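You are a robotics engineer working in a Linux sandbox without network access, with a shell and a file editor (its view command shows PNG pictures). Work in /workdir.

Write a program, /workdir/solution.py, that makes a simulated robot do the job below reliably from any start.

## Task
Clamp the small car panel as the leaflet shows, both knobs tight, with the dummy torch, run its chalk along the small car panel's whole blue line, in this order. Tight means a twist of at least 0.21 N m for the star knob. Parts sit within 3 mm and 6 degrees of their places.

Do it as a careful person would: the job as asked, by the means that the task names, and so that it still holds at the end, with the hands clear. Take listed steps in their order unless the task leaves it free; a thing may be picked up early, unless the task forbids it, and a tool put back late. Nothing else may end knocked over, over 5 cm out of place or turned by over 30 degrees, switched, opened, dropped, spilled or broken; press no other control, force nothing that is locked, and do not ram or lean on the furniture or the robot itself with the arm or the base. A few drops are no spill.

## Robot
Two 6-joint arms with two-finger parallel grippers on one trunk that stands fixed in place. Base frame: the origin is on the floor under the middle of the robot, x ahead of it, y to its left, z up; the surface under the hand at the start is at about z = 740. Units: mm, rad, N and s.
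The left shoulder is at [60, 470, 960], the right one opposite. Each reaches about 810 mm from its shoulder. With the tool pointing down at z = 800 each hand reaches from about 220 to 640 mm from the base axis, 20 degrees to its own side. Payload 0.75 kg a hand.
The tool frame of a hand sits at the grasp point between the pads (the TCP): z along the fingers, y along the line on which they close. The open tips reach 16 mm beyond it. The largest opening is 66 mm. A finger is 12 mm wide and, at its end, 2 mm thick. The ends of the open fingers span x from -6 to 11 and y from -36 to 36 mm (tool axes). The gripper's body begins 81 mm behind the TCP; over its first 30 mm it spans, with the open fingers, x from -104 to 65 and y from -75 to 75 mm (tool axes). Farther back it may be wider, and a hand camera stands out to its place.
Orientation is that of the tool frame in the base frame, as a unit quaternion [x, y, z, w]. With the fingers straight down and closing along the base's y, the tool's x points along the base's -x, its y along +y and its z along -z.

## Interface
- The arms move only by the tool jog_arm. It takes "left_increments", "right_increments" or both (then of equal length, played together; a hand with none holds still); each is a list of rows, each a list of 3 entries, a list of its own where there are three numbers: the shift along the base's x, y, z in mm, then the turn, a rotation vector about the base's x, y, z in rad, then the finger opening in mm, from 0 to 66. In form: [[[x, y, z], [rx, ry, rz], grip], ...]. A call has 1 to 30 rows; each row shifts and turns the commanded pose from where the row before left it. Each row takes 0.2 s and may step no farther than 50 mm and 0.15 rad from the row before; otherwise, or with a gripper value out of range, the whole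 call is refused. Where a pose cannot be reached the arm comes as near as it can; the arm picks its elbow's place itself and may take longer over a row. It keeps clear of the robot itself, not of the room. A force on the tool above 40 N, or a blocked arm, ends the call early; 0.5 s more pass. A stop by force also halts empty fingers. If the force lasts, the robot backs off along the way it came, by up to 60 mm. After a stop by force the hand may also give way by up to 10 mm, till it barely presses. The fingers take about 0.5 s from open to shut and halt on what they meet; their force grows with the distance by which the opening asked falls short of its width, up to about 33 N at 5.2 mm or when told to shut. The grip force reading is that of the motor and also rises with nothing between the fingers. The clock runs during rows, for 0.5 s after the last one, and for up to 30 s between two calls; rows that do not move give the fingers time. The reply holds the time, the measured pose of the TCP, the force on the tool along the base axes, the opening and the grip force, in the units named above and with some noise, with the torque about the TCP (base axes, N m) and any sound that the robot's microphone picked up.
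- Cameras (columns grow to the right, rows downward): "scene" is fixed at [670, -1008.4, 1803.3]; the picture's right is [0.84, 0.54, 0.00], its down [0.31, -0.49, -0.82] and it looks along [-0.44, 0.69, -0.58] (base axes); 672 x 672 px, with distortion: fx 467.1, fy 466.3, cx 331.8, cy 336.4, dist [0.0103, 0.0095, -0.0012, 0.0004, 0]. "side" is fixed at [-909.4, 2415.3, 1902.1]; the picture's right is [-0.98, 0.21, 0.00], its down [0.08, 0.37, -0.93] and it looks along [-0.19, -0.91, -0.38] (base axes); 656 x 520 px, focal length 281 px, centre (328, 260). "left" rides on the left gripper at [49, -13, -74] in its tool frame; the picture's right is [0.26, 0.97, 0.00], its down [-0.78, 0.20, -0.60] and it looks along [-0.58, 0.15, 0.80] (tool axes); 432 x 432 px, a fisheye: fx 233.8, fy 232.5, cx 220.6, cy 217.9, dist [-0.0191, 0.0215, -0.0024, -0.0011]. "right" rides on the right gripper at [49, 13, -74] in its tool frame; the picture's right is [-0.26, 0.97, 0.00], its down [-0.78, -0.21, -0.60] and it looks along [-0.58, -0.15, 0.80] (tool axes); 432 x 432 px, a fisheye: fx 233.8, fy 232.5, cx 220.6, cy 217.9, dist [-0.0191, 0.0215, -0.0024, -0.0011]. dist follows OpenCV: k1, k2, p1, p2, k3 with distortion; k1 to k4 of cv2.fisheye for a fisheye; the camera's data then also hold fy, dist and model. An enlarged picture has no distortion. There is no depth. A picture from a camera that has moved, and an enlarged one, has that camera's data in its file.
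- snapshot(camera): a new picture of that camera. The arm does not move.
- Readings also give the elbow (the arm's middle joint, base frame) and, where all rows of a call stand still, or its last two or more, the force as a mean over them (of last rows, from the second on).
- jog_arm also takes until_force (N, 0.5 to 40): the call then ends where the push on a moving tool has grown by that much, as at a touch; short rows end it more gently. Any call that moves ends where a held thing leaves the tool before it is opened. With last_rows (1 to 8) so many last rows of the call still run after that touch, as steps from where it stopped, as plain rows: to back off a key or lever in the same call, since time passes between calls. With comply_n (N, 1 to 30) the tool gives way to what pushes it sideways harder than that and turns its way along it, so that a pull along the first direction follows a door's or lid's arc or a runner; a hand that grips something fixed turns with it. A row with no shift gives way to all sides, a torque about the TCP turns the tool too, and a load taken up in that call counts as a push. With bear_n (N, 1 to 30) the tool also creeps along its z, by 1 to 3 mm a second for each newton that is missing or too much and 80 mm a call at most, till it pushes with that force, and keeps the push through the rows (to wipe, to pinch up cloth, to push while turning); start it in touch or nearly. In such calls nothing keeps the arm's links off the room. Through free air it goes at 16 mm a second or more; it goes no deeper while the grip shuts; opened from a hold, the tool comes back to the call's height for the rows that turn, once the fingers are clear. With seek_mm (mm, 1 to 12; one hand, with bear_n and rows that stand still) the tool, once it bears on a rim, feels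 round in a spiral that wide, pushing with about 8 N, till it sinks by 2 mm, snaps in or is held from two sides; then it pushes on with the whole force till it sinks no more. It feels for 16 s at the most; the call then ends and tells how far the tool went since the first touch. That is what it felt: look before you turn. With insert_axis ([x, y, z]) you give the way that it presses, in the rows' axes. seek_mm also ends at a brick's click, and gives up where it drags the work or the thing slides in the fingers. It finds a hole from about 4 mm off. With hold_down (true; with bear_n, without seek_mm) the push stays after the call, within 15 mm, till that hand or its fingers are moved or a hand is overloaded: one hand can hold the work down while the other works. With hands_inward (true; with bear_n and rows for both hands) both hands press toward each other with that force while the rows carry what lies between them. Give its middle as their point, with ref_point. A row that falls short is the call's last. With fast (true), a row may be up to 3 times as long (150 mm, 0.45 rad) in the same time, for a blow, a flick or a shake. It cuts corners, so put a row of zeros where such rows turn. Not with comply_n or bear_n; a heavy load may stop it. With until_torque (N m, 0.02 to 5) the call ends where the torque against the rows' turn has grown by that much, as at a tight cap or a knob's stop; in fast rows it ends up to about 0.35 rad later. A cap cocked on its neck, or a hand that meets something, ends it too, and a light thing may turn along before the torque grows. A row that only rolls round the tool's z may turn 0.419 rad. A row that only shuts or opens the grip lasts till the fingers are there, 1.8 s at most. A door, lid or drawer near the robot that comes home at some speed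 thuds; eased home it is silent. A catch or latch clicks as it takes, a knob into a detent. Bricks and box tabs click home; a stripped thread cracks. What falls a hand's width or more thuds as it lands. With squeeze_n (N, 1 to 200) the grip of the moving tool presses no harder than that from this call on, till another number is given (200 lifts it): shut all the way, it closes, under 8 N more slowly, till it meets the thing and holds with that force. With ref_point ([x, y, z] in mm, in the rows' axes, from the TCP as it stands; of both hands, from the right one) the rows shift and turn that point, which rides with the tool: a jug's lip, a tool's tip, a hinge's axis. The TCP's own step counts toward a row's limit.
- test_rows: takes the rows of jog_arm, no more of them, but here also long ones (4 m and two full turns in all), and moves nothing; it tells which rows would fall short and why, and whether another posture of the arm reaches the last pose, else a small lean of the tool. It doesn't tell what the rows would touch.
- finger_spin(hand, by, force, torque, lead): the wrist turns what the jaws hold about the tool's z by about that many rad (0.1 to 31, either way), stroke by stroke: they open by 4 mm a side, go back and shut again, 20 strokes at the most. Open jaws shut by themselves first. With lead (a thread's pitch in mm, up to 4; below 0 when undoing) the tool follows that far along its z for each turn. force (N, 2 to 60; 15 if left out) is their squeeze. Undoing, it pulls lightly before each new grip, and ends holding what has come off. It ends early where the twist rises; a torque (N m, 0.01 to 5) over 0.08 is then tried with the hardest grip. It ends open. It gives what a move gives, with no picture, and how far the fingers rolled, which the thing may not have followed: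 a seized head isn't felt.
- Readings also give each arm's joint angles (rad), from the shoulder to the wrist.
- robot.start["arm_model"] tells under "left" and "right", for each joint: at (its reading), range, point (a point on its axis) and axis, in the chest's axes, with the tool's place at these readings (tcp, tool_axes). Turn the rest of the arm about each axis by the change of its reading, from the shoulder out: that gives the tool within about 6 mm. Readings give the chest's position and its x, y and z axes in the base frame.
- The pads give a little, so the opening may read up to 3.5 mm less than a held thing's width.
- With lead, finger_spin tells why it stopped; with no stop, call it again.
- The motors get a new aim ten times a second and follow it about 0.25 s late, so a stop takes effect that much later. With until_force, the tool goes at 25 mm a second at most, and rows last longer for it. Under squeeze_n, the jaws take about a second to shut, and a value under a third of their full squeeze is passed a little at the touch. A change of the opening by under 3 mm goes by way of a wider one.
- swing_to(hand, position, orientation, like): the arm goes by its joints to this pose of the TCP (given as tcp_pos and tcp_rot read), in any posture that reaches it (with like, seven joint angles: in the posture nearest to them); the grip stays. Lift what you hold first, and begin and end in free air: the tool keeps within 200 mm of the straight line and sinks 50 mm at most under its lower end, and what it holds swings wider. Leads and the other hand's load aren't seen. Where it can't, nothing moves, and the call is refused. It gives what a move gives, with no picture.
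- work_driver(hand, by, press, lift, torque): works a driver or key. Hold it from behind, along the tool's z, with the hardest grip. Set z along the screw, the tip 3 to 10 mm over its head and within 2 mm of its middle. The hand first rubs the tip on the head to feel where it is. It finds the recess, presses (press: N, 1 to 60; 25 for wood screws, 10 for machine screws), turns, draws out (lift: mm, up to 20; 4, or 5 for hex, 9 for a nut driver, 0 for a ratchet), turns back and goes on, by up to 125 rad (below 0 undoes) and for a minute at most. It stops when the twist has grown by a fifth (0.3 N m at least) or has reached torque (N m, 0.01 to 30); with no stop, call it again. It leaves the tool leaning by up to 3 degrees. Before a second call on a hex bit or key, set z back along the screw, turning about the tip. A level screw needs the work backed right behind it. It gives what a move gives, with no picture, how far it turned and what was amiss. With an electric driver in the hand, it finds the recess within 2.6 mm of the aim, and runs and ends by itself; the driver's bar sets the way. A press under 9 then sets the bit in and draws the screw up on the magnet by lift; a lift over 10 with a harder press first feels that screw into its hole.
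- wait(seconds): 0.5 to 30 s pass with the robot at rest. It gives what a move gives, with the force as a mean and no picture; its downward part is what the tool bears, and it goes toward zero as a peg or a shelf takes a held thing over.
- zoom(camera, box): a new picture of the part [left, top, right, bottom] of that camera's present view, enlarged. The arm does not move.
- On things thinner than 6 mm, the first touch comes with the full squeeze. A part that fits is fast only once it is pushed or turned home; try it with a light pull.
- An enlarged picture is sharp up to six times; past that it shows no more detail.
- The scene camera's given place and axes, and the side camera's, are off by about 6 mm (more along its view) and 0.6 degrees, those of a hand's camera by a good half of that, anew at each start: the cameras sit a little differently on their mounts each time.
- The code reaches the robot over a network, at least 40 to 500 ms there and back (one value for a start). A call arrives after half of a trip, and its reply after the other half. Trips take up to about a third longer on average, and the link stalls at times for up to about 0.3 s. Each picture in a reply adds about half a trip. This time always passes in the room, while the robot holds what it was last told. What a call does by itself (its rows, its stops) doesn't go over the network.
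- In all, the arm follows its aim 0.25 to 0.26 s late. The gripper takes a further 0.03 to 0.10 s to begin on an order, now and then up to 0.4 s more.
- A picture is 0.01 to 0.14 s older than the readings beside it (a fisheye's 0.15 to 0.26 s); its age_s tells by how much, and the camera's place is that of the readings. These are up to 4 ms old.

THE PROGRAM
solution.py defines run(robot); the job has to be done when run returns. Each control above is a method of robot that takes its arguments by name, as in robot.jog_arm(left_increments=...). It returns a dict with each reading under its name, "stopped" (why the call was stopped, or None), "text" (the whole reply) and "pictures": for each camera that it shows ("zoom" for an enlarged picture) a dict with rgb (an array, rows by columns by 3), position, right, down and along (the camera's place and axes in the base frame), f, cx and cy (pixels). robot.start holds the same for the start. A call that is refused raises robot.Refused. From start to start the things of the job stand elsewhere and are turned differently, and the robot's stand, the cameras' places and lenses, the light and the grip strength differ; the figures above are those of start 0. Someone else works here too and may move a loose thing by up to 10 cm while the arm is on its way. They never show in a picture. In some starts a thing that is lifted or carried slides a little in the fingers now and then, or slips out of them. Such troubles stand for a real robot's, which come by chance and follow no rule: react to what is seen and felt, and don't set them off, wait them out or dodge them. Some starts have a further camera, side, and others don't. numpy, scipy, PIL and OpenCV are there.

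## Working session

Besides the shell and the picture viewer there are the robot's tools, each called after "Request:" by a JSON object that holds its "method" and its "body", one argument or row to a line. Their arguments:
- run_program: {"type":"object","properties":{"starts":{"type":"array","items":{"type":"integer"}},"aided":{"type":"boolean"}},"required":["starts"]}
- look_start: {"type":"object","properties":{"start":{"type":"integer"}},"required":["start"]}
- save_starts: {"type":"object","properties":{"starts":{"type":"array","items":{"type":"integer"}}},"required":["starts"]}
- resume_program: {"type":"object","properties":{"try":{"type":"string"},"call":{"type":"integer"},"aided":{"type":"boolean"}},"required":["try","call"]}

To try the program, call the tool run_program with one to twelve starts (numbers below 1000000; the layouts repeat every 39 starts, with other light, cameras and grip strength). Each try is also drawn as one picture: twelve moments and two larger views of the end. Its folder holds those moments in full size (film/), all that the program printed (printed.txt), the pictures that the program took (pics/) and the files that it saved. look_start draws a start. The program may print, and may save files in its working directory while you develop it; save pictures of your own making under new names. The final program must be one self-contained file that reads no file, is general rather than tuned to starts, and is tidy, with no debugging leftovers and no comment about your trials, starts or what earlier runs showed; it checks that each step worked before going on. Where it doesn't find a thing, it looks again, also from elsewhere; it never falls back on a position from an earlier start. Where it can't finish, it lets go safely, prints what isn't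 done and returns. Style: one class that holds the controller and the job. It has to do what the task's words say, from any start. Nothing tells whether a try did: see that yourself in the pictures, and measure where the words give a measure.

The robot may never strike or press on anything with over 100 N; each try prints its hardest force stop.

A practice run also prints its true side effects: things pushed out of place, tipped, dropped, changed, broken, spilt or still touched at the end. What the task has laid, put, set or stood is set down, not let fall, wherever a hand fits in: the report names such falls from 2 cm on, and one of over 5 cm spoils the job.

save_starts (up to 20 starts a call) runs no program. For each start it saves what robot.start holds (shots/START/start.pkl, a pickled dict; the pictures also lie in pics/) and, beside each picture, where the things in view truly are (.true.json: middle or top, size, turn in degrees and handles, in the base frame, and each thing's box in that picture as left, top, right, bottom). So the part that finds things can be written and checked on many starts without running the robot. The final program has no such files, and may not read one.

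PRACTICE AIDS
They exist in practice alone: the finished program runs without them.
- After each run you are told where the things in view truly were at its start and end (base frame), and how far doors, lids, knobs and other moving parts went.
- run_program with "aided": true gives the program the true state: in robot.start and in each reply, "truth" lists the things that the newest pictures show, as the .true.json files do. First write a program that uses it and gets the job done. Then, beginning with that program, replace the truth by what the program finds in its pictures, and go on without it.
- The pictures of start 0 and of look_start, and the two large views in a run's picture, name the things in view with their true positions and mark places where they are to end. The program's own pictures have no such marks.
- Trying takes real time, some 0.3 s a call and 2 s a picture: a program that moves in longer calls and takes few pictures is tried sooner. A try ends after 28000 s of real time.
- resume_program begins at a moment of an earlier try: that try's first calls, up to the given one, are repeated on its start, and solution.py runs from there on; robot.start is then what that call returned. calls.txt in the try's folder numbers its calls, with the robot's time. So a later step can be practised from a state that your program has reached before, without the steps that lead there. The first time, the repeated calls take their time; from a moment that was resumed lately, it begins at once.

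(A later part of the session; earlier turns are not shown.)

```bash
cd /workdir; grep -v "hover\|lower\|route\|locate\|held\|search" runs/041_start22/log.txt | tail -n +8 | cut -c1-130
```

```text
61 131 MARK parts real 169 cpu 35
61 131 == plan rail left 4.0 tilt -23 [-0.0, 0.0, -0.0] [431.  299.  743.5] 0 [460.   0. 755.] False
77 160 gripped 29.9 [-0.5 -0.4 -1.1]
89 180 == plan rail right 0.5 tilt 41 [0.0, -0.0, -0.0] [461.1   1.  755. ] 0 [567.1 -25.3 790.2] True
105 205 gripped 29.7 [-0.4  0.3 -0.7]
110 212 guide 0.62 44 [-0.1  1.7  0.3] jig 0.79 [2.3 2.8 0.2]
127 234 inserted rail [ 0.6  1.9 59. ] [ 2.1 -1.2 -0. ] entry 57.8
140 249 inserted rail [ 1.  -2.6 50.7] [-2.  -0.4 -0.5] entry 57.8
147 256 inserted rail [ 2.2 -2.  -0.7] [ 0.2 -0.4 -0.3] entry 57.8
150 261 inspect rail 0.87 [-16.4   7.4  26.    4.4  -2.  -24.3]
150 261 == swing in rail right 0.4 119.2 [ 55.6 -27.    1. ] [ 2.8  2.8 -9.2]
152 265 inspect rail 0.77 [-16.9   7.   24.9   4.2  -0.6 -24.2]
159 274   push 4.0 [ 3.2 -1.8 -0.5] [ 0.7 -0.8  1.8]
161 275 inspect rail 0.71 [-15.9   6.2  26.4   5.1  -0.4 -24.7]
161 275   push 8.0 [ 4.9 -1.7  1. ] [-0.7 -1.2  0.9]
163 277 inspect rail 0.75 [-15.2   5.7  26.4   5.   -0.6 -24.8]
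163 277   push 12.0 [ 5.2 -0.4  2.2] [-4.1 -3.   1.7]
165 280 inspect rail 0.66 [-16.1   5.9  26.4   5.   -0.2 -21.8]
165 280   push 16.0 [ 4.6 -2.3  1.4] [-3.  -2.4  1.8]
167 282 inspect rail 0.68 [-13.4   5.   26.4   4.9  -0.4 -19.8]
167 282   push 20.0 [ 3.3 -2.5  1. ] [-4.5 -4.4  1.6]
169 284 inspect rail 0.71 [-11.1   3.7  24.7   4.4  -0.3 -17.4]
169 284   push 24.0 [ 2.3 -1.8  0.2] [-2.2 -1.3  1.6]
171 286 inspect rail 0.71 [ -9.9   3.8  24.5   4.5  -0.3 -15.7]
171 286   push 28.0 [ 3.8 -1.2  0.2] [-3.5 -3.7  0.9]
173 288 inspect rail 0.72 [ -9.2   3.2  26.1   5.1  -0.1 -14. ]
173 288   push 32.0 [ 4.2 -1.7 -0.6] [-2.7 -2.5  1.3]
175 290 inspect rail 0.66 [ -5.8   2.4  24.5   4.4  -0.1 -11.5]
175 290   push 36.0 [ 2.8 -1.4  0.2] [-1.4 -1.4  1.8]
177 292 inspect rail 0.67 [-4.9  1.8 24.7  4.2  0.1 -9.6]
177 292   push 40.0 [ 3.1 -2.7 -0.1] [-0.1 -0.7  2.3]
179 294 inspect rail 0.68 [-4.8  1.6 26.2  4.9  0.1 -8.6]
179 294   push 44.0 [ 5.3 -2.4  0.8] [-2.3 -1.9  1.4]
181 297 inspect rail 0.65 [-2.3  1.2 26.3  4.6  0.4 -5.5]
181 297   push 48.0 [ 3.4 -1.7  0.3] [0.4 0.8 0.8]
183 299 inspect rail 0.7 [-0.7  1.3 26.2  4.4  0.4 -4.4]
183 299   push 52.0 [ 5.  -1.   1.2] [-1.2 -2.2  1.2]
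185 301 inspect rail 0.74 [ 2.   0.7 26.1  4.4  0.5 -2.2]
185 301   push 54.7 [2.7 0.6 1.9] [-3.9 -2.4  2.3]
187 303 inspect rail 0.32 [ 6.5  0.7  4.4  2.6 -2.3 -1.1]
187 303   push 57.5 [ 0.3 -0.1 -0.4] [-0.9 -1.1  0.7]
189 305 inspect rail 0.26 [ 3.4  1.1  8.3  4.4 -1.9 -0.1]
189 305   push 60.2 [ 2.4 -1.3 -0.4] [0.7 0.3 0.9]
191 307 inspect rail 0.39 [ 6.3  1.6  5.6  3.6 -2.8  1.7]
191 307   push 62.9 [ 2.  -2.9 -1.5] [0.1 0.1 1.1]
193 309 inspect rail 0.39 [ 8.9  1.2  4.4  2.8 -2.9  1.9]
193 309   push 65.7 [ 2.3 -1.1 -1.7] [0.9 1.  2.3]
195 311 inspect rail 0.75 [ 7.9  0.6 24.4  3.9 -0.7  3.1]
198 316 inspect rail 0.81 [ 5.4  0.6 25.2  4.1 -1.3  3.3]
198 316 == swing in rail left 0.9 33 [12.9  0.3  0.3] [ 4.  -4.  -8.3]
202 328 inspect rail 0.79 [ 5.5 -0.8 26.4  3.9 -1.7  3.3]
209 338   push 1.1 [ 1.6  0.2 -0.2] [ 0.9 -0.4  2.4]
211 339 inspect rail 0.38 [ 5.9 -0.1  6.7  3.7  0.4  2.8]
211 339   push 2.3 [ 2.2 -0.3  2.3] [ 1.1 -1.1  2.3]
213 341 inspect rail 0.41 [ 7.3 -1.3  5.4  3.6  0.9  2.6]
213 341   push 3.4 [ 2.6 -0.5  2.5] [-1.8  1.3  1. ]
215 343 inspect rail 0.42 [ 6.6  0.2  6.3  3.7 -0.1  2.5]
215 343   push 4.6 [-0.2 -0.7  1.1] [-1.7  0.7  1.7]
217 345 inspect rail 0.42 [ 7.1 -0.8  5.3  3.5  1.1  2. ]
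217 345   push 5.7 [ 1.  -0.8  1.3] [-1.8  1.8  1.4]
219 347 inspect rail 0.41 [ 1.1  3.8 11.8  3.9 -2.4  3. ]
219 347   push 6.9 [2.3 1.6 1.4] [-3.5  2.4  1.5]
221 349 inspect rail 0.41 [ 0.1  4.7  9.8  5.3 -3.2  0.6]
221 349   push 8.0 [ 1.2 -1.5  2.7] [-6.3  5.   0.4]
223 351 inspect rail 0.42 [ 4.4  1.7  6.1  4.9 -1.5 -0.4]
223 351   push 9.2 [2.2 0.8 1.7] [-5.5  2.8  2. ]
225 354 inspect rail 0.39 [ 0.2  4.8  9.3  4.7 -3.4 -0.5]
225 354   push 10.3 [3.6 2.6 1.7] [-5.1  3.2  1.7]
227 356 inspect rail 0.39 [ 1.9  0.2  7.6  5.5 -2.5  0.1]
227 356   push 11.4 [4.1 3.5 1.1] [-2.9  0.7  1.4]
229 358 inspect rail 0.41 [ 1.5  4.7  8.1  5.5 -3.3 -0.9]
229 358   push 12.6 [4.7 3.  2.5] [-4.4  1.   1.4]
231 360 inspect rail 0.36 [-4.3 -5.4 10.   4.1 -3.4 -3.1]
231 360   push 13.7 [5.6 2.6 2.6] [-12.1   6.    0.8]
233 362 inspect rail 0.35 [-1.9 -3.6  9.3  4.8 -4.1 -1.8]
233 362   push 14.9 [7.1 7.7 1.1] [-10.2   0.6   1.3]
236 367 inspect rail 0.79 [-1.2 -0.  26.4  4.  -0.1 -4. ]
236 367 == swing in rail right 0.4 119.2 [18.9 -4.  -0.2] [ 1.9  3.4 -9.2]
240 379 inspect rail 0.84 [-2.1  1.5 27.9  5.3  0.2 -3.8]
245 386   push 4.0 [ 5.2 -0.3  0.1] [-2.5 -0.8  1.5]
247 387 inspect rail 0.72 [-1.9  1.7 26.3  4.8  1.2 -3.7]
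247 387   push 8.0 [ 5.1 -0.8  1.2] [-4.4 -2.9  1.5]
249 389 inspect rail 0.71 [ 0.5  1.8 24.6  4.1  0.9 -3.6]
249 389   push 12.0 [ 3.  -1.   0.2] [-1.6 -1.3  1.4]
251 391 inspect rail 0.75 [ 0.4  1.7 26.3  4.8  1.3 -1.6]
251 391   push 13.9 [2.  0.4 0.1] [-4.1 -4.   1.6]
253 393 inspect rail 0.76 [ 1.8  1.4 26.3  4.8  1.3 -0.4]
256 398 inspect rail 0.85 [ 1.2  1.4 26.   4.6  0.4 -0.4]
256 398 == press down rail left 3.6 [-7.8 55.8 26. ] [ -1.8   0.9 -30.5] [ 4.9 -2.8 -8.3]
260 410 inspect rail 0.83 [ 2.   0.5 25.6  4.6  0.1 -0.1]
273 426 inspect rail 0.86 [ 3.   0.6 25.1  4.6 -1.9  0.4]
273 426 == press down rail left 3.8 [-7.8 55.8 26. ] [ -1.7   1.7 -29.5] [ 4.9 -2.8 -8.3]
275 429 inspect rail 0.84 [ 3.   0.3 25.1  4.6 -2.1  0.5]
288 445 inspect rail 0.85 [ 2.5  0.5 25.5  4.6 -2.1  0.2]
288 445 == press down rail left 3.6 [-7.8 55.8 26. ] [ -1.3   1.8 -29.8] [ 4.9 -2.8 -8.3]
290 448 inspect rail 0.84 [ 3.1  0.5 25.1  4.5 -2.5  0.4]
302 464 inspect rail 0.86 [ 2.5  0.5 25.5  4.5 -2.4  0.3]
the rail hangs over its seat; trying again
302 464 == press down rail left 3.6 [-7.8 55.8 26. ] [ -1.1   1.7 -29.7] [ 4.9 -2.8 -8.3]
304 468 inspect rail 0.83 [ 2.7  0.6 25.3  4.4 -2.7  0.4]
321 490 inspect rail 0.85 [ 2.7  0.6 25.5  4.5 -3.5  0.5]
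321 490 == press down rail left 3.4 [-7.8 55.8 26. ] [ -0.5   1.7 -29.6] [ 4.9 -2.8 -8.3]
323 493 inspect rail 0.83 [ 3.   0.1 25.4  4.3 -3.8  0.4]
340 514 inspect rail 0.86 [ 2.6  0.5 25.6  4.4 -3.5  0.5]
340 514 == press down rail left 3.4 [-7.8 55.8 26. ] [ -0.4   1.7 -29.7] [ 4.9 -2.8 -8.3]
342 517 inspect rail 0.84 [ 3.1  0.6 25.6  4.3 -4.   0.6]
359 539 inspect rail 0.85 [ 2.9  0.8 25.6  4.4 -3.5  0.7]
359 539 == press down rail left 3.3 [-7.8 55.8 26. ] [ -0.4   1.4 -29.6] [ 4.9 -2.8 -8.3]
361 542 inspect rail 0.84 [ 3.4  0.5 25.3  4.4 -3.9  0.9]
377 562 inspect rail 0.85 [ 3.2  0.5 25.7  4.2 -3.7  0.6]
377 562 == press down rail left 3.4 [-7.8 55.8 26. ] [ -0.7   1.6 -29.6] [ 4.9 -2.8 -8.3]
379 565 inspect rail 0.84 [ 3.4  0.5 25.4  4.2 -4.   0.8]
394 584 inspect rail 0.85 [ 3.3  0.7 25.3  4.3 -3.5  0.8]
394 584 == press down rail left 3.3 [-7.8 55.8 26. ] [ -0.8   1.4 -29.3] [ 4.9 -2.8 -8.3]
396 587 inspect rail 0.83 [ 3.5  0.5 25.3  4.4 -3.9  0.9]
411 607 inspect rail 0.86 [ 3.1  0.6 25.5  4.3 -3.6  0.8]
the rail hangs over its seat; trying again
411 607 == press down rail left 3.4 [-7.8 55.8 26. ] [ -0.5   1.6 -29.5] [ 4.9 -2.8 -8.3]
413 610 inspect rail 0.84 [ 3.4  0.4 25.3  4.3 -3.8  0.9]
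430 631 inspect rail 0.86 [ 2.8  0.5 25.4  4.3 -3.5  0.7]
430 631 == press down rail left 3.4 [-7.8 55.8 26. ] [ -0.4   1.6 -29.3] [ 4.9 -2.8 -8.3]
432 634 inspect rail 0.84 [ 3.3  0.3 25.6  4.2 -3.9  0.8]
447 653 inspect rail 0.84 [ 3.5  0.5 25.2  4.3 -3.8  0.9]
447 653 == press down rail left 3.4 [-7.8 55.8 26. ] [ -0.8   1.6 -29.1] [ 4.9 -2.8 -8.3]
449 656 inspect rail 0.84 [ 3.3  0.4 25.7  4.2 -3.9  0.9]
470 684 inspect rail 0.85 [ 3.2  0.4 25.2  4.3 -3.6  0.7]
470 684 == press down rail left 3.4 [-7.8 55.8 26. ] [ -0.7   1.7 -29.1] [ 4.9 -2.8 -8.3]
472 687 inspect rail 0.84 [ 3.3  0.5 25.6  4.3 -4.   0.7]
489 709 inspect rail 0.84 [ 3.4  0.5 25.2  4.3 -3.6  0.6]
489 709 == press down rail left 3.5 [-7.8 55.8 26. ] [ -1.    1.7 -29.2] [ 4.9 -2.8 -8.3]
491 713 inspect rail 0.83 [ 3.3  0.6 25.6  4.4 -3.9  0.8]
509 735 inspect rail 0.85 [ 2.9  0.7 25.6  4.3 -3.6  0.6]
509 735 == press down rail left 3.3 [-7.8 55.8 26. ] [ -0.6   1.4 -29.5] [ 4.9 -2.8 -8.3]
511 738 inspect rail 0.84 [ 3.2  0.5 25.9  4.3 -4.   0.7]
526 757 inspect rail 0.86 [ 2.8  0.6 25.7  4.3 -3.5  0.7]
the rail hangs over its seat; trying again
526 757 == press down rail left 3.3 [-7.8 55.8 26. ] [ -0.4   1.5 -29.6] [ 4.9 -2.8 -8.3]
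528 760 inspect rail 0.83 [ 3.4  0.3 25.5  4.1 -4.   0.8]
544 781 inspect rail 0.84 [ 3.5  0.5 25.3  4.2 -3.8  0.8]
546 787 inspect rail 0.8 [ 2.5 -1.  25.8  3.8 -3.4  0.4]
546 787 == press down rail left 4.0 [-7.8 55.8 26. ] [ -0.5   2.9 -29.4] [ 6.2 -1.7 -7.6]
548 794 inspect rail 0.83 [ 3.2  0.9 25.7  4.2 -3.8  0.8]
562 811 inspect rail 0.85 [ 3.   1.1 25.3  4.5 -3.5  0.6]
562 811 == press down rail left 3.2 [-7.8 55.8 26. ] [ -0.6   1.1 -29.5] [ 4.9 -2.8 -8.3]
564 814 inspect rail 0.84 [ 3.3  0.5 25.5  4.4 -4.   0.8]
578 832 inspect rail 0.84 [ 2.9  0.5 25.5  4.2 -3.5  0.7]
578 832 == press down rail left 3.4 [-7.8 55.8 26. ] [ -0.5   1.6 -29.3] [ 4.9 -2.8 -8.3]
580 835 inspect rail 0.83 [ 3.5  0.3 25.3  4.2 -4.1  0.9]
597 856 inspect rail 0.85 [ 3.4  0.8 25.6  4.3 -3.8  0.9]
597 856 == press down rail left 3.3 [-7.8 55.8 26. ] [ -0.7   1.4 -29.6] [ 4.9 -2.8 -8.3]
599 860 inspect rail 0.84 [ 3.5  0.5 25.8  4.2 -4.   1. ]
613 877 inspect rail 0.85 [ 3.3  0.4 25.7  4.2 -3.7  0.9]
613 877 == press down rail left 3.4 [-7.8 55.8 26. ] [ -0.6   1.7 -29.6] [ 5.6 -3.2 -7.6]
615 880 inspect rail 0.84 [ 3.8  0.8 25.4  4.2 -4.2  1. ]
634 905 inspect rail 0.84 [ 3.5  0.9 25.3  4.3 -3.9  1.1]
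636 911 inspect rail 0.8 [ 3.3 -1.4 27.9  3.7 -3.8  0.7]
638 918 inspect rail 0.83 [ 3.7  0.2 25.7  4.  -4.   0.8]
the rail is not in its seat; trying again
639 918 inspect rail 0.83 [ 3.6  0.1 25.6  4.1 -4.   0.9]
641 926 inspect rail 0.8 [ 2.3 -0.8 25.7  3.9 -3.3  0.6]
641 926 == press down rail left 3.9 [-7.8 55.8 26. ] [ -0.1   2.7 -29.3] [ 6.2 -1.7 -7.6]
643 933 inspect rail 0.83 [ 3.3  0.6 25.8  4.2 -3.7  1.1]
662 958 inspect rail 0.84 [ 3.   1.  25.9  4.1 -3.3  1. ]
662 958 == press down rail left 3.2 [-7.8 55.8 26. ] [ -0.5   1.  -29.6] [ 4.9 -2.8 -8.3]
664 962 inspect rail 0.84 [ 3.5  0.7 25.7  4.4 -4.   1.2]
680 983 inspect rail 0.85 [ 3.2  0.6 25.8  4.1 -3.7  1. ]
680 983 == press down rail left 3.3 [-7.8 55.8 26. ] [ -0.5   1.5 -29.6] [ 4.9 -2.8 -8.3]
682 986 inspect rail 0.85 [ 3.7  0.6 25.3  4.2 -4.1  1. ]
700 1010 inspect rail 0.85 [ 3.4  0.5 25.3  4.2 -3.6  1. ]
700 1010 == press down rail left 3.4 [-7.8 55.8 26. ] [ -0.7   1.6 -29.1] [ 4.9 -2.8 -8.3]
702 1013 inspect rail 0.84 [ 3.3  0.5 25.7  4.2 -3.9  1. ]
717 1033 inspect rail 0.85 [ 3.1  0.6 25.7  4.2 -3.6  1. ]
717 1033 == press down rail left 3.3 [-7.8 55.8 26. ] [ -0.3   1.5 -29.5] [ 4.9 -2.8 -8.3]
719 1036 inspect rail 0.84 [ 3.4  0.4 25.8  4.1 -4.1  1.1]
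734 1055 inspect rail 0.84 [ 3.2  0.5 25.5  4.2 -3.5  1. ]
734 1055 == press down rail left 3.4 [-7.8 55.8 26. ] [ -0.5   1.6 -29.3] [ 4.9 -2.8 -8.3]
736 1058 inspect rail 0.84 [ 3.5  0.5 25.4  4.  -4.   1. ]
753 1079 inspect rail 0.83 [ 2.6  0.6 25.8  4.1 -3.6  0.6]
the rail hangs over its seat; trying again
753 1079 == press down rail left 3.3 [-7.8 55.8 26. ] [ -0.2   1.5 -29.6] [ 4.9 -2.8 -8.3]
755 1083 inspect rail 0.83 [ 3.1  0.3 25.7  4.1 -3.9  0.7]
771 1104 inspect rail 0.84 [ 3.1  0.5 25.6  4.1 -3.7  0.8]
771 1104 == press down rail left 3.4 [-7.8 55.8 26. ] [ -0.5   1.6 -29.3] [ 4.9 -2.8 -8.3]
773 1107 inspect rail 0.84 [ 3.5  0.5 25.5  4.1 -4.   0.9]
791 1130 inspect rail 0.84 [ 2.7  0.4 25.7  4.  -3.7  0.4]
791 1130 == press down rail left 3.3 [-7.8 55.8 26. ] [ -0.5   1.5 -29.3] [ 4.9 -2.8 -8.3]
793 1134 inspect rail 0.83 [ 3.5  0.5 25.3  4.2 -3.9  0.7]
809 1154 inspect rail 0.84 [ 2.8  0.5 25.7  4.1 -3.6  0.6]
809 1154 == press down rail left 3.4 [-7.8 55.8 26. ] [ -0.5   1.6 -29.4] [ 4.9 -2.8 -8.3]
811 1157 inspect rail 0.82 [ 3.4  0.4 25.8  4.  -3.8  0.7]
827 1178 inspect rail 0.84 [ 2.8  0.6 25.6  4.2 -3.5  0.8]
827 1178 == press down rail left 3.3 [-7.8 55.8 26. ] [ -0.4   1.4 -29.4] [ 4.9 -2.8 -8.3]
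829 1181 inspect rail 0.83 [ 3.6  0.5 25.4  4.2 -3.9  0.9]
845 1202 inspect rail 0.83 [ 2.9  0.5 25.7  4.1 -3.7  0.8]
845 1202 == press down rail left 3.4 [-7.8 55.8 26. ] [ -0.3   1.5 -29.5] [ 4.9 -2.8 -8.3]
847 1205 inspect rail 0.84 [ 3.2  0.7 25.7  4.2 -4.   1. ]
863 1226 inspect rail 0.84 [ 3.   0.5 25.7  4.2 -3.9  0.8]
865 1232 inspect rail 0.81 [ 2.3 -0.7 25.8  3.8 -3.4  0.5]
the rail hangs over its seat; trying again
865 1232 == press down rail left 3.8 [-7.8 55.8 26. ] [ -0.1   2.6 -29.3] [ 6.2 -1.7 -7.6]
867 1239 inspect rail 0.82 [ 3.6  0.7 25.4  4.4 -3.8  1. ]
881 1257 inspect rail 0.85 [ 3.5  1.1 25.5  4.4 -3.6  1.2]
881 1257 == press down rail left 3.2 [-7.8 55.8 26. ] [ -0.5   1.2 -29.5] [ 4.9 -2.8 -8.3]
883 1260 inspect rail 0.84 [ 3.5  0.3 25.5  4.2 -3.9  1. ]
898 1279 inspect rail 0.84 [ 3.5  0.6 25.7  4.2 -3.8  1.2]
898 1279 == press down rail left 3.3 [-7.8 55.8 26. ] [ -0.5   1.5 -29.6] [ 4.9 -2.8 -8.3]
900 1282 inspect rail 0.83 [ 3.8  0.5 25.4  4.2 -4.1  1.2]
916 1302 inspect rail 0.83 [ 3.9  0.4 25.6  4.1 -3.7  1.4]
916 1302 == swing in rail left 0.9 33 [11.7 -0.5  0.7] [ 4.  -4.  -8.3]
918 1307 inspect rail 0.8 [ 3.8 -0.8 25.8  3.6 -4.4  1. ]
925 1316   push 0.7 [1.  0.2 1.4] [-3.8  1.8  1.5]
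927 1317 inspect rail 0.31 [-2.6 -5.2  9.9  4.8 -1.5  2.7]
927 1317   push 1.4 [ 2.5 -0.5  3.9] [-5.6  4.6  1.1]
929 1319 inspect rail 0.39 [-0.8  2.9  9.9  3.7 -1.9  0.6]
929 1319   push 2.1 [0.9 0.1 2.8] [-4.2  3.4  1.1]
931 1321 inspect rail 0.39 [-0.8  3.1  9.9  3.8 -1.8  0.8]
931 1321   push 2.8 [1.3 0.  2.8] [-2.8  2.7  0.5]
933 1324 inspect rail 0.44 [ 4.3 -1.1  4.8  3.4  0.1 -0.1]
933 1324   push 3.5 [-1.1  0.9  1. ] [-3.1  1.5  0.6]
935 1326 inspect rail 0.41 [ 1.5  2.3  7.8  4.4 -1.1  1.1]
935 1326   push 4.2 [-0.6  1.1  1. ] [-0.5  0.2  1. ]
937 1328 inspect rail 0.43 [ 4.6 -1.3  5.1  3.5  0.3 -0.1]
937 1328   push 4.9 [ 0.4 -0.5  2.3] [ 0.8 -0.3  0.3]
939 1329 inspect rail 0.41 [ 4.3 -0.9  5.4  3.5  0.1 -0.2]
939 1329   push 5.6 [ 1.2 -0.7  2.7] [ 0.3 -1.2  0.2]
941 1331 inspect rail 0.39 [-0.7 -0.6  9.5  3.9 -2.1  0.7]
941 1331   push 6.3 [ 2.2 -1.4  3.4] [-0.6  1.4  0.9]
943 1334 inspect rail 0.41 [-0.2  3.9  9.6  4.7 -2.6  1. ]
943 1334   push 7.0 [1.7 0.9 2.4] [-0.1 -1.5 -0.3]
945 1336 inspect rail 0.43 [ 3.9 -1.   5.   3.4 -0.1 -1.3]
945 1336   push 7.7 [2.2 1.  2.7] [-1.5  0.2  0.5]
947 1338 inspect rail 0.43 [ 4.3 -0.6  5.   3.5 -0.7 -1.5]
947 1338   push 8.4 [2.6 1.8 3.2] [ 0.  -1.   1.9]
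949 1340 inspect rail 0.4 [-0.4  4.9  9.9  5.  -3.1  1.1]
949 1340   push 9.1 [3.1 1.5 3.7] [-5.2  1.   1.1]
951 1342 inspect rail 0.41 [ 2.9 -3.3  5.9  4.5 -1.6 -0. ]
951 1342   push 9.8 [3.4 1.1 3.8] [-4.8  3.7  0.9]
953 1344 inspect rail 0.38 [-2.6 -3.9  9.9  3.9 -3.8 -2.3]
953 1344   push 10.5 [3.1 2.7 2.4] [-4.   0.3  0.5]
955 1346 inspect rail 0.38 [-0.6 -4.6  7.9  4.1 -2.6 -2.5]
955 1346   push 11.2 [3.5 2.6 2.6] [-6.4  0.7  1.3]
957 1348 inspect rail 0.38 [ 0.2 -3.9  7.6  4.6 -3.1 -2.1]
957 1348   push 11.9 [4.  2.6 2.8] [-5.6 -0.9  0.7]
959 1350 inspect rail 0.32 [-1.9 -1.5  9.7  5.  -3.3 -1. ]
959 1350   push 12.6 [4.6 3.2 4. ] [-9.5  1.5  1.7]
961 1352 inspect rail 0.33 [-2.9 -4.9  9.6  4.4 -3.3 -2.3]
961 1352   push 13.3 [5.  3.7 3.3] [-12.8   2.1   1.3]
963 1354 inspect rail 0.31 [-1.1 -5.   7.7  3.8 -1.  -3.3]
963 1354   push 14.0 [5.1 4.9 2.6] [-13.3   1.8   1.3]
965 1356 inspect rail 0.22 [-15.4   2.4  30.6   4.7  -4.5 -15.6]
965 1356   push 14.7 [-33.2 -33.5  -7.2] [-2.8  4.7  0.3]
968 1361 inspect rail 0.66 [-24.7  10.3  25.7   3.8  -1.8 -36.5]
968 1361 == swing in rail right 0.4 119.2 [ 72.8 -46.5   1.3] [ 2.8  2.8 -9.2]
972 1372 inspect rail 0.36 [20.4  1.6 24.4  5.9  2.4 27.7]
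980 1383   push 4.0 [ 4.3 -1.8  1.3] [-0.4 -0.3  1.5]
982 1384 inspect rail 0.29 [ 4.  -5.6 13.8  2.9 -0.6  2.7]
982 1384   push 8.0 [ 4.2 -1.6  1.7] [ 0.3 -1.2  1.3]
984 1386 inspect rail 0.34 [ 0.8 -5.3 15.8  2.2 -2.8  2.7]
984 1386   push 12.0 [ 4.2 -1.5  2.4] [-1.8 -2.9  2.5]
986 1388 inspect rail 0.38 [ 4.  -6.3 13.9  1.9 -3.   2.5]
986 1388   push 16.0 [ 2.9 -2.8  2.2] [-0.6  0.   1.5]
988 1390 inspect rail 0.37 [ 1.4 -6.3 15.6  2.3 -2.6  3. ]
988 1390   push 20.0 [ 4.5 -2.3  2.2] [-1.  -0.5  0.6]
990 1393 inspect rail 0.72 [-21.3   9.4  26.6   5.4  -0.  -29.9]
990 1393   push 24.0 [ 3.4 -2.5  1.6] [1.3 1.7 1.7]
992 1395 inspect rail 0.73 [-19.6   7.9  26.5   5.3   0.1 -28.8]
992 1395   push 28.0 [ 4.5 -1.9  1.3] [0.3 0.8 0.3]
994 1397 inspect rail 0.76 [-17.9   7.   26.6   5.2   0.2 -26.3]
994 1397   push 32.0 [ 3.7 -1.7  0.2] [-0.2  0.2  0.2]
996 1399 inspect rail 0.72 [-16.7   6.1  26.5   5.    0.1 -23.9]
996 1399   push 36.0 [ 2.9 -2.6 -1.2] [0.2 1.4 0.8]
998 1401 inspect rail 0.74 [-14.3   5.   26.4   4.9  -0.1 -21.5]
998 1401   push 40.0 [ 1.8 -2.7 -1.7] [-1.2  0.2  0.8]
1000 1403 inspect rail 0.71 [-13.3   5.1  26.3   5.   -0.1 -19.7]
1000 1403   push 44.0 [ 4.5 -0.4  2.5] [-2.  -2.4  2. ]
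1002 1405 inspect rail 0.71 [-11.6   3.7  26.3   5.1  -0.1 -17.9]
1002 1405   push 48.0 [ 3.5 -1.7  1. ] [-1.9 -1.4  1.4]
1004 1407 inspect rail 0.69 [-10.2   3.   26.3   5.1  -0.2 -14.9]
1004 1407   push 52.0 [ 2.3 -2.  -1.2] [-1.  -1.1  0.9]
1006 1409 inspect rail 0.68 [ -9.2   2.8  26.2   5.2  -0.1 -13.9]
1006 1409   push 56.0 [ 4.1 -2.6 -0. ] [-2.4 -1.7  1.6]
1008 1411 inspect rail 0.69 [ -6.1   1.8  26.1   5.    0.1 -10.9]
1008 1411   push 60.0 [ 1.8 -1.3 -1.2] [-0.7  0.   2.2]
1010 1413 inspect rail 0.69 [-6.   1.9 26.3  4.9  0.1 -9.6]
1010 1413   push 64.0 [ 3.7 -3.2 -0.4] [0.1 1.4 1.9]
1012 1416 inspect rail 0.69 [-3.7  1.5 26.2  4.8  0.2 -7.4]
1012 1416   push 68.0 [ 3.3 -2.5 -0.7] [0.1 0.4 2. ]
1014 1418 inspect rail 0.72 [ 0.   1.1 24.5  3.9  0.3 -5.6]
1014 1418   push 72.0 [ 2.8 -1.4 -0.7] [-0.7  1.1  1.4]
1016 1420 inspect rail 0.67 [ 0.9  0.9 24.4  3.8  0.3 -4.5]
1016 1420   push 76.0 [ 5.1 -0.3  3.1] [-2.9 -3.   1.6]
1018 1422 inspect rail 0.7 [ 2.2  0.6 26.1  4.6  0.8 -1.9]
1018 1422   push 78.4 [ 1.7 -0.5  2.7] [-3.2 -3.9  1.4]
1020 1424 inspect rail 0.67 [ 4.3  0.7 24.2  3.9  0.9 -0.1]
1023 1428 inspect rail 0.8 [ 3.2  0.9 23.8  4.   0.5 -0.3]
1023 1428 == press down rail left 4.3 [-7.8 55.8 26. ] [ -3.7   1.1 -27.7] [ 4.  -4.  -8.3]
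1027 1440 inspect rail 0.81 [ 2.5  0.  26.2  4.2  0.1  0.2]
1051 1468 inspect rail 0.83 [ 2.2 -0.8  0.9 -0.3 -1.1  0.2]
the rail hangs over its seat; trying again
1051 1468 == plan rail left 0.8 tilt -4 [0.0, -0.0, 0.0] [448.6 371.7 745.8] 0 [364.   -5.4 790.2] True
1065 1489 gripped 29.7 [ 0.6 -0.  -0. ]
1070 1497 guide 0.44 27 [ 0.4  0.1 -0.2] jig 0.5 [-0. -0.  0.]
1081 1510 inserted rail [ 0.6  0.3 52.1] [-2.  -0.3  0.1] entry 57.8
1089 1517 inserted rail [ 1.4  0.6 -1.7] [ 0.5 -0.4  0.7] entry 57.8
1092 1522 inspect rail 0.88 [-17.1   6.3  25.4   4.3  -1.3 -23.1]
1092 1522 == swing in rail right 0.1 119.2 [ 53.6 -25.3   0.2] [  0.5   0.9 -10. ]
1096 1534 inspect rail 0.77 [-17.3   5.5  25.7   5.2   0.1 -23.1]
1102 1542   push 4.0 [ 4.4 -0.3  1.1] [-1.5 -2.6  0.9]
1104 1544 inspect rail 0.68 [-16.5   5.4  24.6   4.9   0.1 -23.3]
1104 1544   push 8.0 [ 4.5 -0.2  2. ] [-1.3 -2.5  1.6]
1106 1546 inspect rail 0.6 [-21.9   4.2  34.7   5.4  -2.3 -23.4]
1106 1546   push 12.0 [ 3.7 -2.6  2.3] [ 0.3 -0.5  0.4]
1108 1548 inspect rail 0.6 [-19.9   3.3  34.6   5.3  -3.1 -23. ]
1108 1548   push 16.0 [ 4.7 -2.9  2.2] [-0.2 -0.6  0.8]
1110 1550 inspect rail 0.62 [-17.1   3.5  30.3   5.6  -0.8 -19. ]
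1110 1550   push 20.0 [ 3.3 -0.9  2. ] [-0.5 -1.3  1.6]
1112 1552 inspect rail 0.76 [-13.    3.6  24.4   5.    0.2 -17.2]
1112 1552   push 24.0 [ 4.3 -0.8  1.8] [-0.5 -2.   1. ]
1114 1554 inspect rail 0.78 [-12.3   3.1  25.7   5.5  -0.  -14.6]
1114 1554   push 28.0 [ 3.6 -1.1  1.2] [-1.5 -2.6  1.2]
1116 1556 inspect rail 0.79 [ -9.8   2.2  24.3   5.    0.  -12.9]
1116 1556   push 32.0 [ 3.  -1.4  0.9] [-2.3 -3.9  1.3]
1118 1558 inspect rail 0.78 [ -9.4   2.2  25.7   5.6   0.3 -11.2]
1118 1558   push 36.0 [ 3.9 -2.3  0.3] [-1.4 -2.9  1.3]
1120 1560 inspect rail 0.74 [-6.7  1.2 24.3  4.9  0.3 -9.3]
1120 1560   push 40.0 [ 3.3 -2.7 -0.5] [-0.9  0.   1. ]
1122 1562 inspect rail 0.75 [-5.7  1.2 25.8  5.4  0.5 -7.1]
1122 1562   push 44.0 [ 3.7 -2.2 -1.2] [-1.5 -1.9  1.5]
1124 1564 inspect rail 0.75 [-2.9  0.5 24.3  4.6  0.4 -5.2]
1124 1564   push 48.0 [ 3.5 -1.1 -0.4] [-1.  -1.8  1.6]
1126 1566 inspect rail 0.74 [-1.3  0.3 24.1  4.3  0.5 -2.5]
1126 1566   push 51.1 [ 1.5 -1.8 -0.4] [0.6 0.6 1.7]
1128 1569 inspect rail 0.69 [ 1.1  0.  22.5  4.   0.2 -1.9]
1128 1569   push 53.4 [ 1.7 -0.3  0. ] [-1.  -0.1  1.3]
1130 1571 inspect rail 0.69 [ 1.5 -0.2 22.5  4.   0.4 -1. ]
1130 1571   push 54.6 [ 1.1 -0.7  0.5] [0.  0.1 1.2]
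1132 1573 inspect rail 0.68 [ 2.5  0.1 22.7  4.1  0.1 -0.4]
1132 1573   push 55.3 [0.9 1.8 1.2] [-1.4 -2.6  1.2]
1134 1574 inspect rail 0.68 [ 0.3 -0.4 25.6  5.   0.5  0.8]
1137 1579 inspect rail 0.79 [ 1.9  0.5 21.3  4.5  0.3  0.7]
1137 1579 == press down rail left 2.0 [ 0. 59. 26.] [ -1.4   1.7 -25.8] [-0.8 -2.9 -9.6]
1141 1591 inspect rail 0.8 [ 1.2  0.1 25.4  4.6  0.7  0.4]
1156 1611 inspect rail 0.76 [ 0.7  0.4 25.5  4.8 -0.5  0.2]
1156 1611 == press down rail left 2.2 [ 0. 59. 26.] [ -0.2   1.9 -30.4] [-0.8 -2.9 -9.6]
1158 1615 inspect rail 0.77 [ 0.9  0.  25.   4.7 -0.3  0.2]
1170 1630 inspect rail 0.78 [ 0.6  0.5 25.4  4.8 -0.9  0.1]
1170 1630 == press down rail left 2.1 [-0. 59. 26.] [ -0.1   1.9 -30.3] [-0.8 -2.9 -9.6]
1172 1635 inspect rail 0.78 [ 0.8  0.1 24.9  4.5 -0.9  0. ]
1184 1650 inspect rail 0.76 [ 0.9  0.1 25.   4.6 -1.5 -0.1]
1184 1650 == press down rail left 2.3 [ 0. 59. 26.] [ -0.2   2.2 -29.8] [-0.8 -2.9 -9.6]
1186 1654 inspect rail 0.77 [ 0.6  0.1 25.   4.6 -1.4 -0. ]
1199 1671 inspect rail 0.82 [ 3.4 -0.1 23.9  3.4 -9.3 -0.5]
1201 1677 inspect rail 0.86 [ 0.5  0.1 24.7  4.3 -2.2 -0.4]
1201 1677 == press down rail left 2.2 [-7.8 55.8 26. ] [  0.2   2.  -28.7] [ 2.1 -2.1 -9.6]
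1203 1682 inspect rail 0.82 [ 0.3  0.1 23.4  4.5 -1.  -0.1]
1215 1696 inspect rail 0.84 [-0.1  0.2 23.4  4.6 -1.  -0.1]
the rail hangs over its seat; trying again
1215 1696 == press down rail left 2.1 [-7.8 55.8 26. ] [  0.4   2.1 -27.8] [ 2.1 -2.1 -9.6]
1217 1701 inspect rail 0.85 [-0.   0.  24.7  4.  -0.7 -0.2]
1233 1722 inspect rail 0.84 [ 0.   0.3 24.7  4.  -1.1 -0.2]
1233 1722 == press down rail left 2.0 [-7.8 55.8 26. ] [  0.4   1.7 -28.5] [ 2.1 -2.1 -9.6]
1235 1726 inspect rail 0.83 [ 0.3  0.2 23.4  4.5 -1.4 -0. ]
1248 1742 inspect rail 0.83 [ 0.3  0.1 23.3  4.6 -1.5 -0. ]
1248 1742 == press down rail left 2.2 [-7.8 55.8 26. ] [  0.4   2.1 -27.7] [ 2.1 -2.1 -9.6]
1250 1746 inspect rail 0.83 [ 0.2  0.1 23.5  4.4 -1.4 -0. ]
1263 1763 inspect rail 0.85 [ 0.4  0.3 24.7  4.1 -1.6  0.1]
1263 1763 == press down rail left 2.0 [-7.8 55.8 26. ] [  0.5   1.7 -28.5] [ 2.1 -2.1 -9.6]
1265 1767 inspect rail 0.84 [ 0.3  0.2 23.7  4.7 -0.5  0.2]
1277 1783 inspect rail 0.86 [ 0.4  0.2 24.5  3.9 -1.2  0.1]
1277 1783 == press down rail left 2.0 [-7.8 55.8 26. ] [  0.3   1.7 -28.3] [ 2.1 -2.1 -9.6]
1279 1787 inspect rail 0.82 [ 0.4  0.1 23.5  4.5 -1.6  0.1]
1293 1806 inspect rail 0.84 [ 0.3  0.3 24.6  3.9 -1.5  0.2]
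1293 1806 == press down rail left 2.0 [-7.8 55.8 26. ] [  0.6   1.6 -28.3] [ 2.1 -2.1 -9.6]
1295 1810 inspect rail 0.84 [ 0.  -0.2 24.7  4.  -1.5  0.1]
1307 1825 inspect rail 0.83 [ 0.3  0.1 23.3  4.5 -1.5  0.3]
the rail hangs over its seat; trying again
1307 1825 == press down rail left 2.1 [-7.8 55.8 26. ] [  0.7   2.1 -27.6] [ 2.1 -2.1 -9.6]
1309 1829 inspect rail 0.86 [ 0.5 -0.2 24.7  3.9 -1.   0.1]
1320 1844 inspect rail 0.83 [ 0.7 -0.1 23.2  4.3 -1.5  0.2]
1320 1844 == press down rail left 2.2 [-7.8 55.8 26. ] [  0.3   2.2 -27.4] [ 2.1 -2.1 -9.6]
1322 1848 inspect rail 0.83 [ 0.8  0.1 23.4  4.5 -1.7  0.3]
1336 1866 inspect rail 0.83 [ 0.4  0.4 23.4  4.5 -1.5  0.2]
1336 1866 == press down rail left 2.1 [-7.8 55.8 26. ] [  0.6   1.8 -27.8] [ 2.1 -2.1 -9.6]
1338 1870 inspect rail 0.84 [ 0.8  0.2 23.4  4.5 -1.7  0.3]
1351 1886 inspect rail 0.83 [ 0.4  0.3 23.5  4.6 -1.5  0.2]
1351 1886 == press down rail left 2.1 [-7.8 55.8 26. ] [  0.5   2.  -27.9] [ 2.1 -2.1 -9.6]
1353 1891 inspect rail 0.84 [ 0.1  0.5 23.7  4.7 -0.5  0.2]
1369 1912 inspect rail 0.84 [ 0.1  0.1 25.7  3.5 -1.1  0. ]
1369 1912 == press down rail left 1.9 [-7.8 55.8 26. ] [  0.4   1.5 -29.1] [ 2.1 -2.1 -9.6]
1371 1917 inspect rail 0.83 [ 0.5  0.2 23.6  4.6 -0.5  0.3]
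1384 1934 inspect rail 0.84 [ 0.6  0.2 23.3  4.5 -1.6  0.2]
1384 1934 == press down rail left 2.2 [-7.8 55.8 26. ] [  0.4   2.  -27.6] [ 2.1 -2.1 -9.6]
1386 1938 inspect rail 0.86 [ 0.3 -0.2 24.8  3.8 -1.1  0.1]
1397 1952 inspect rail 0.85 [ 0.4  0.6 24.6  4.  -1.2  0.1]
the rail hangs over its seat; trying again
Traceback (most recent call last):
  File "/workdir/dev/harness.py", line 60, in steps
    for name,f in todo: f(); j.mark(name)
                        ~^^
  File "solution.py", line 6, in <lambda>
    steps(j,[('parts',j.survey),('rail',lambda:j.persist(j.mount,'rail')),('strap',lambda:j.persist(j.mount,'strap')),('clear',j.w
                                               ~~~~~~~~~^^^^^^^^^^^^^^^^
  File "/workdir/dev/job.py", line 2187, in persist
    raise RuntimeError('a step went wrong again and again')
RuntimeError: a step went wrong again and again
1398 1955 MARK error real 2160 cpu 230
```

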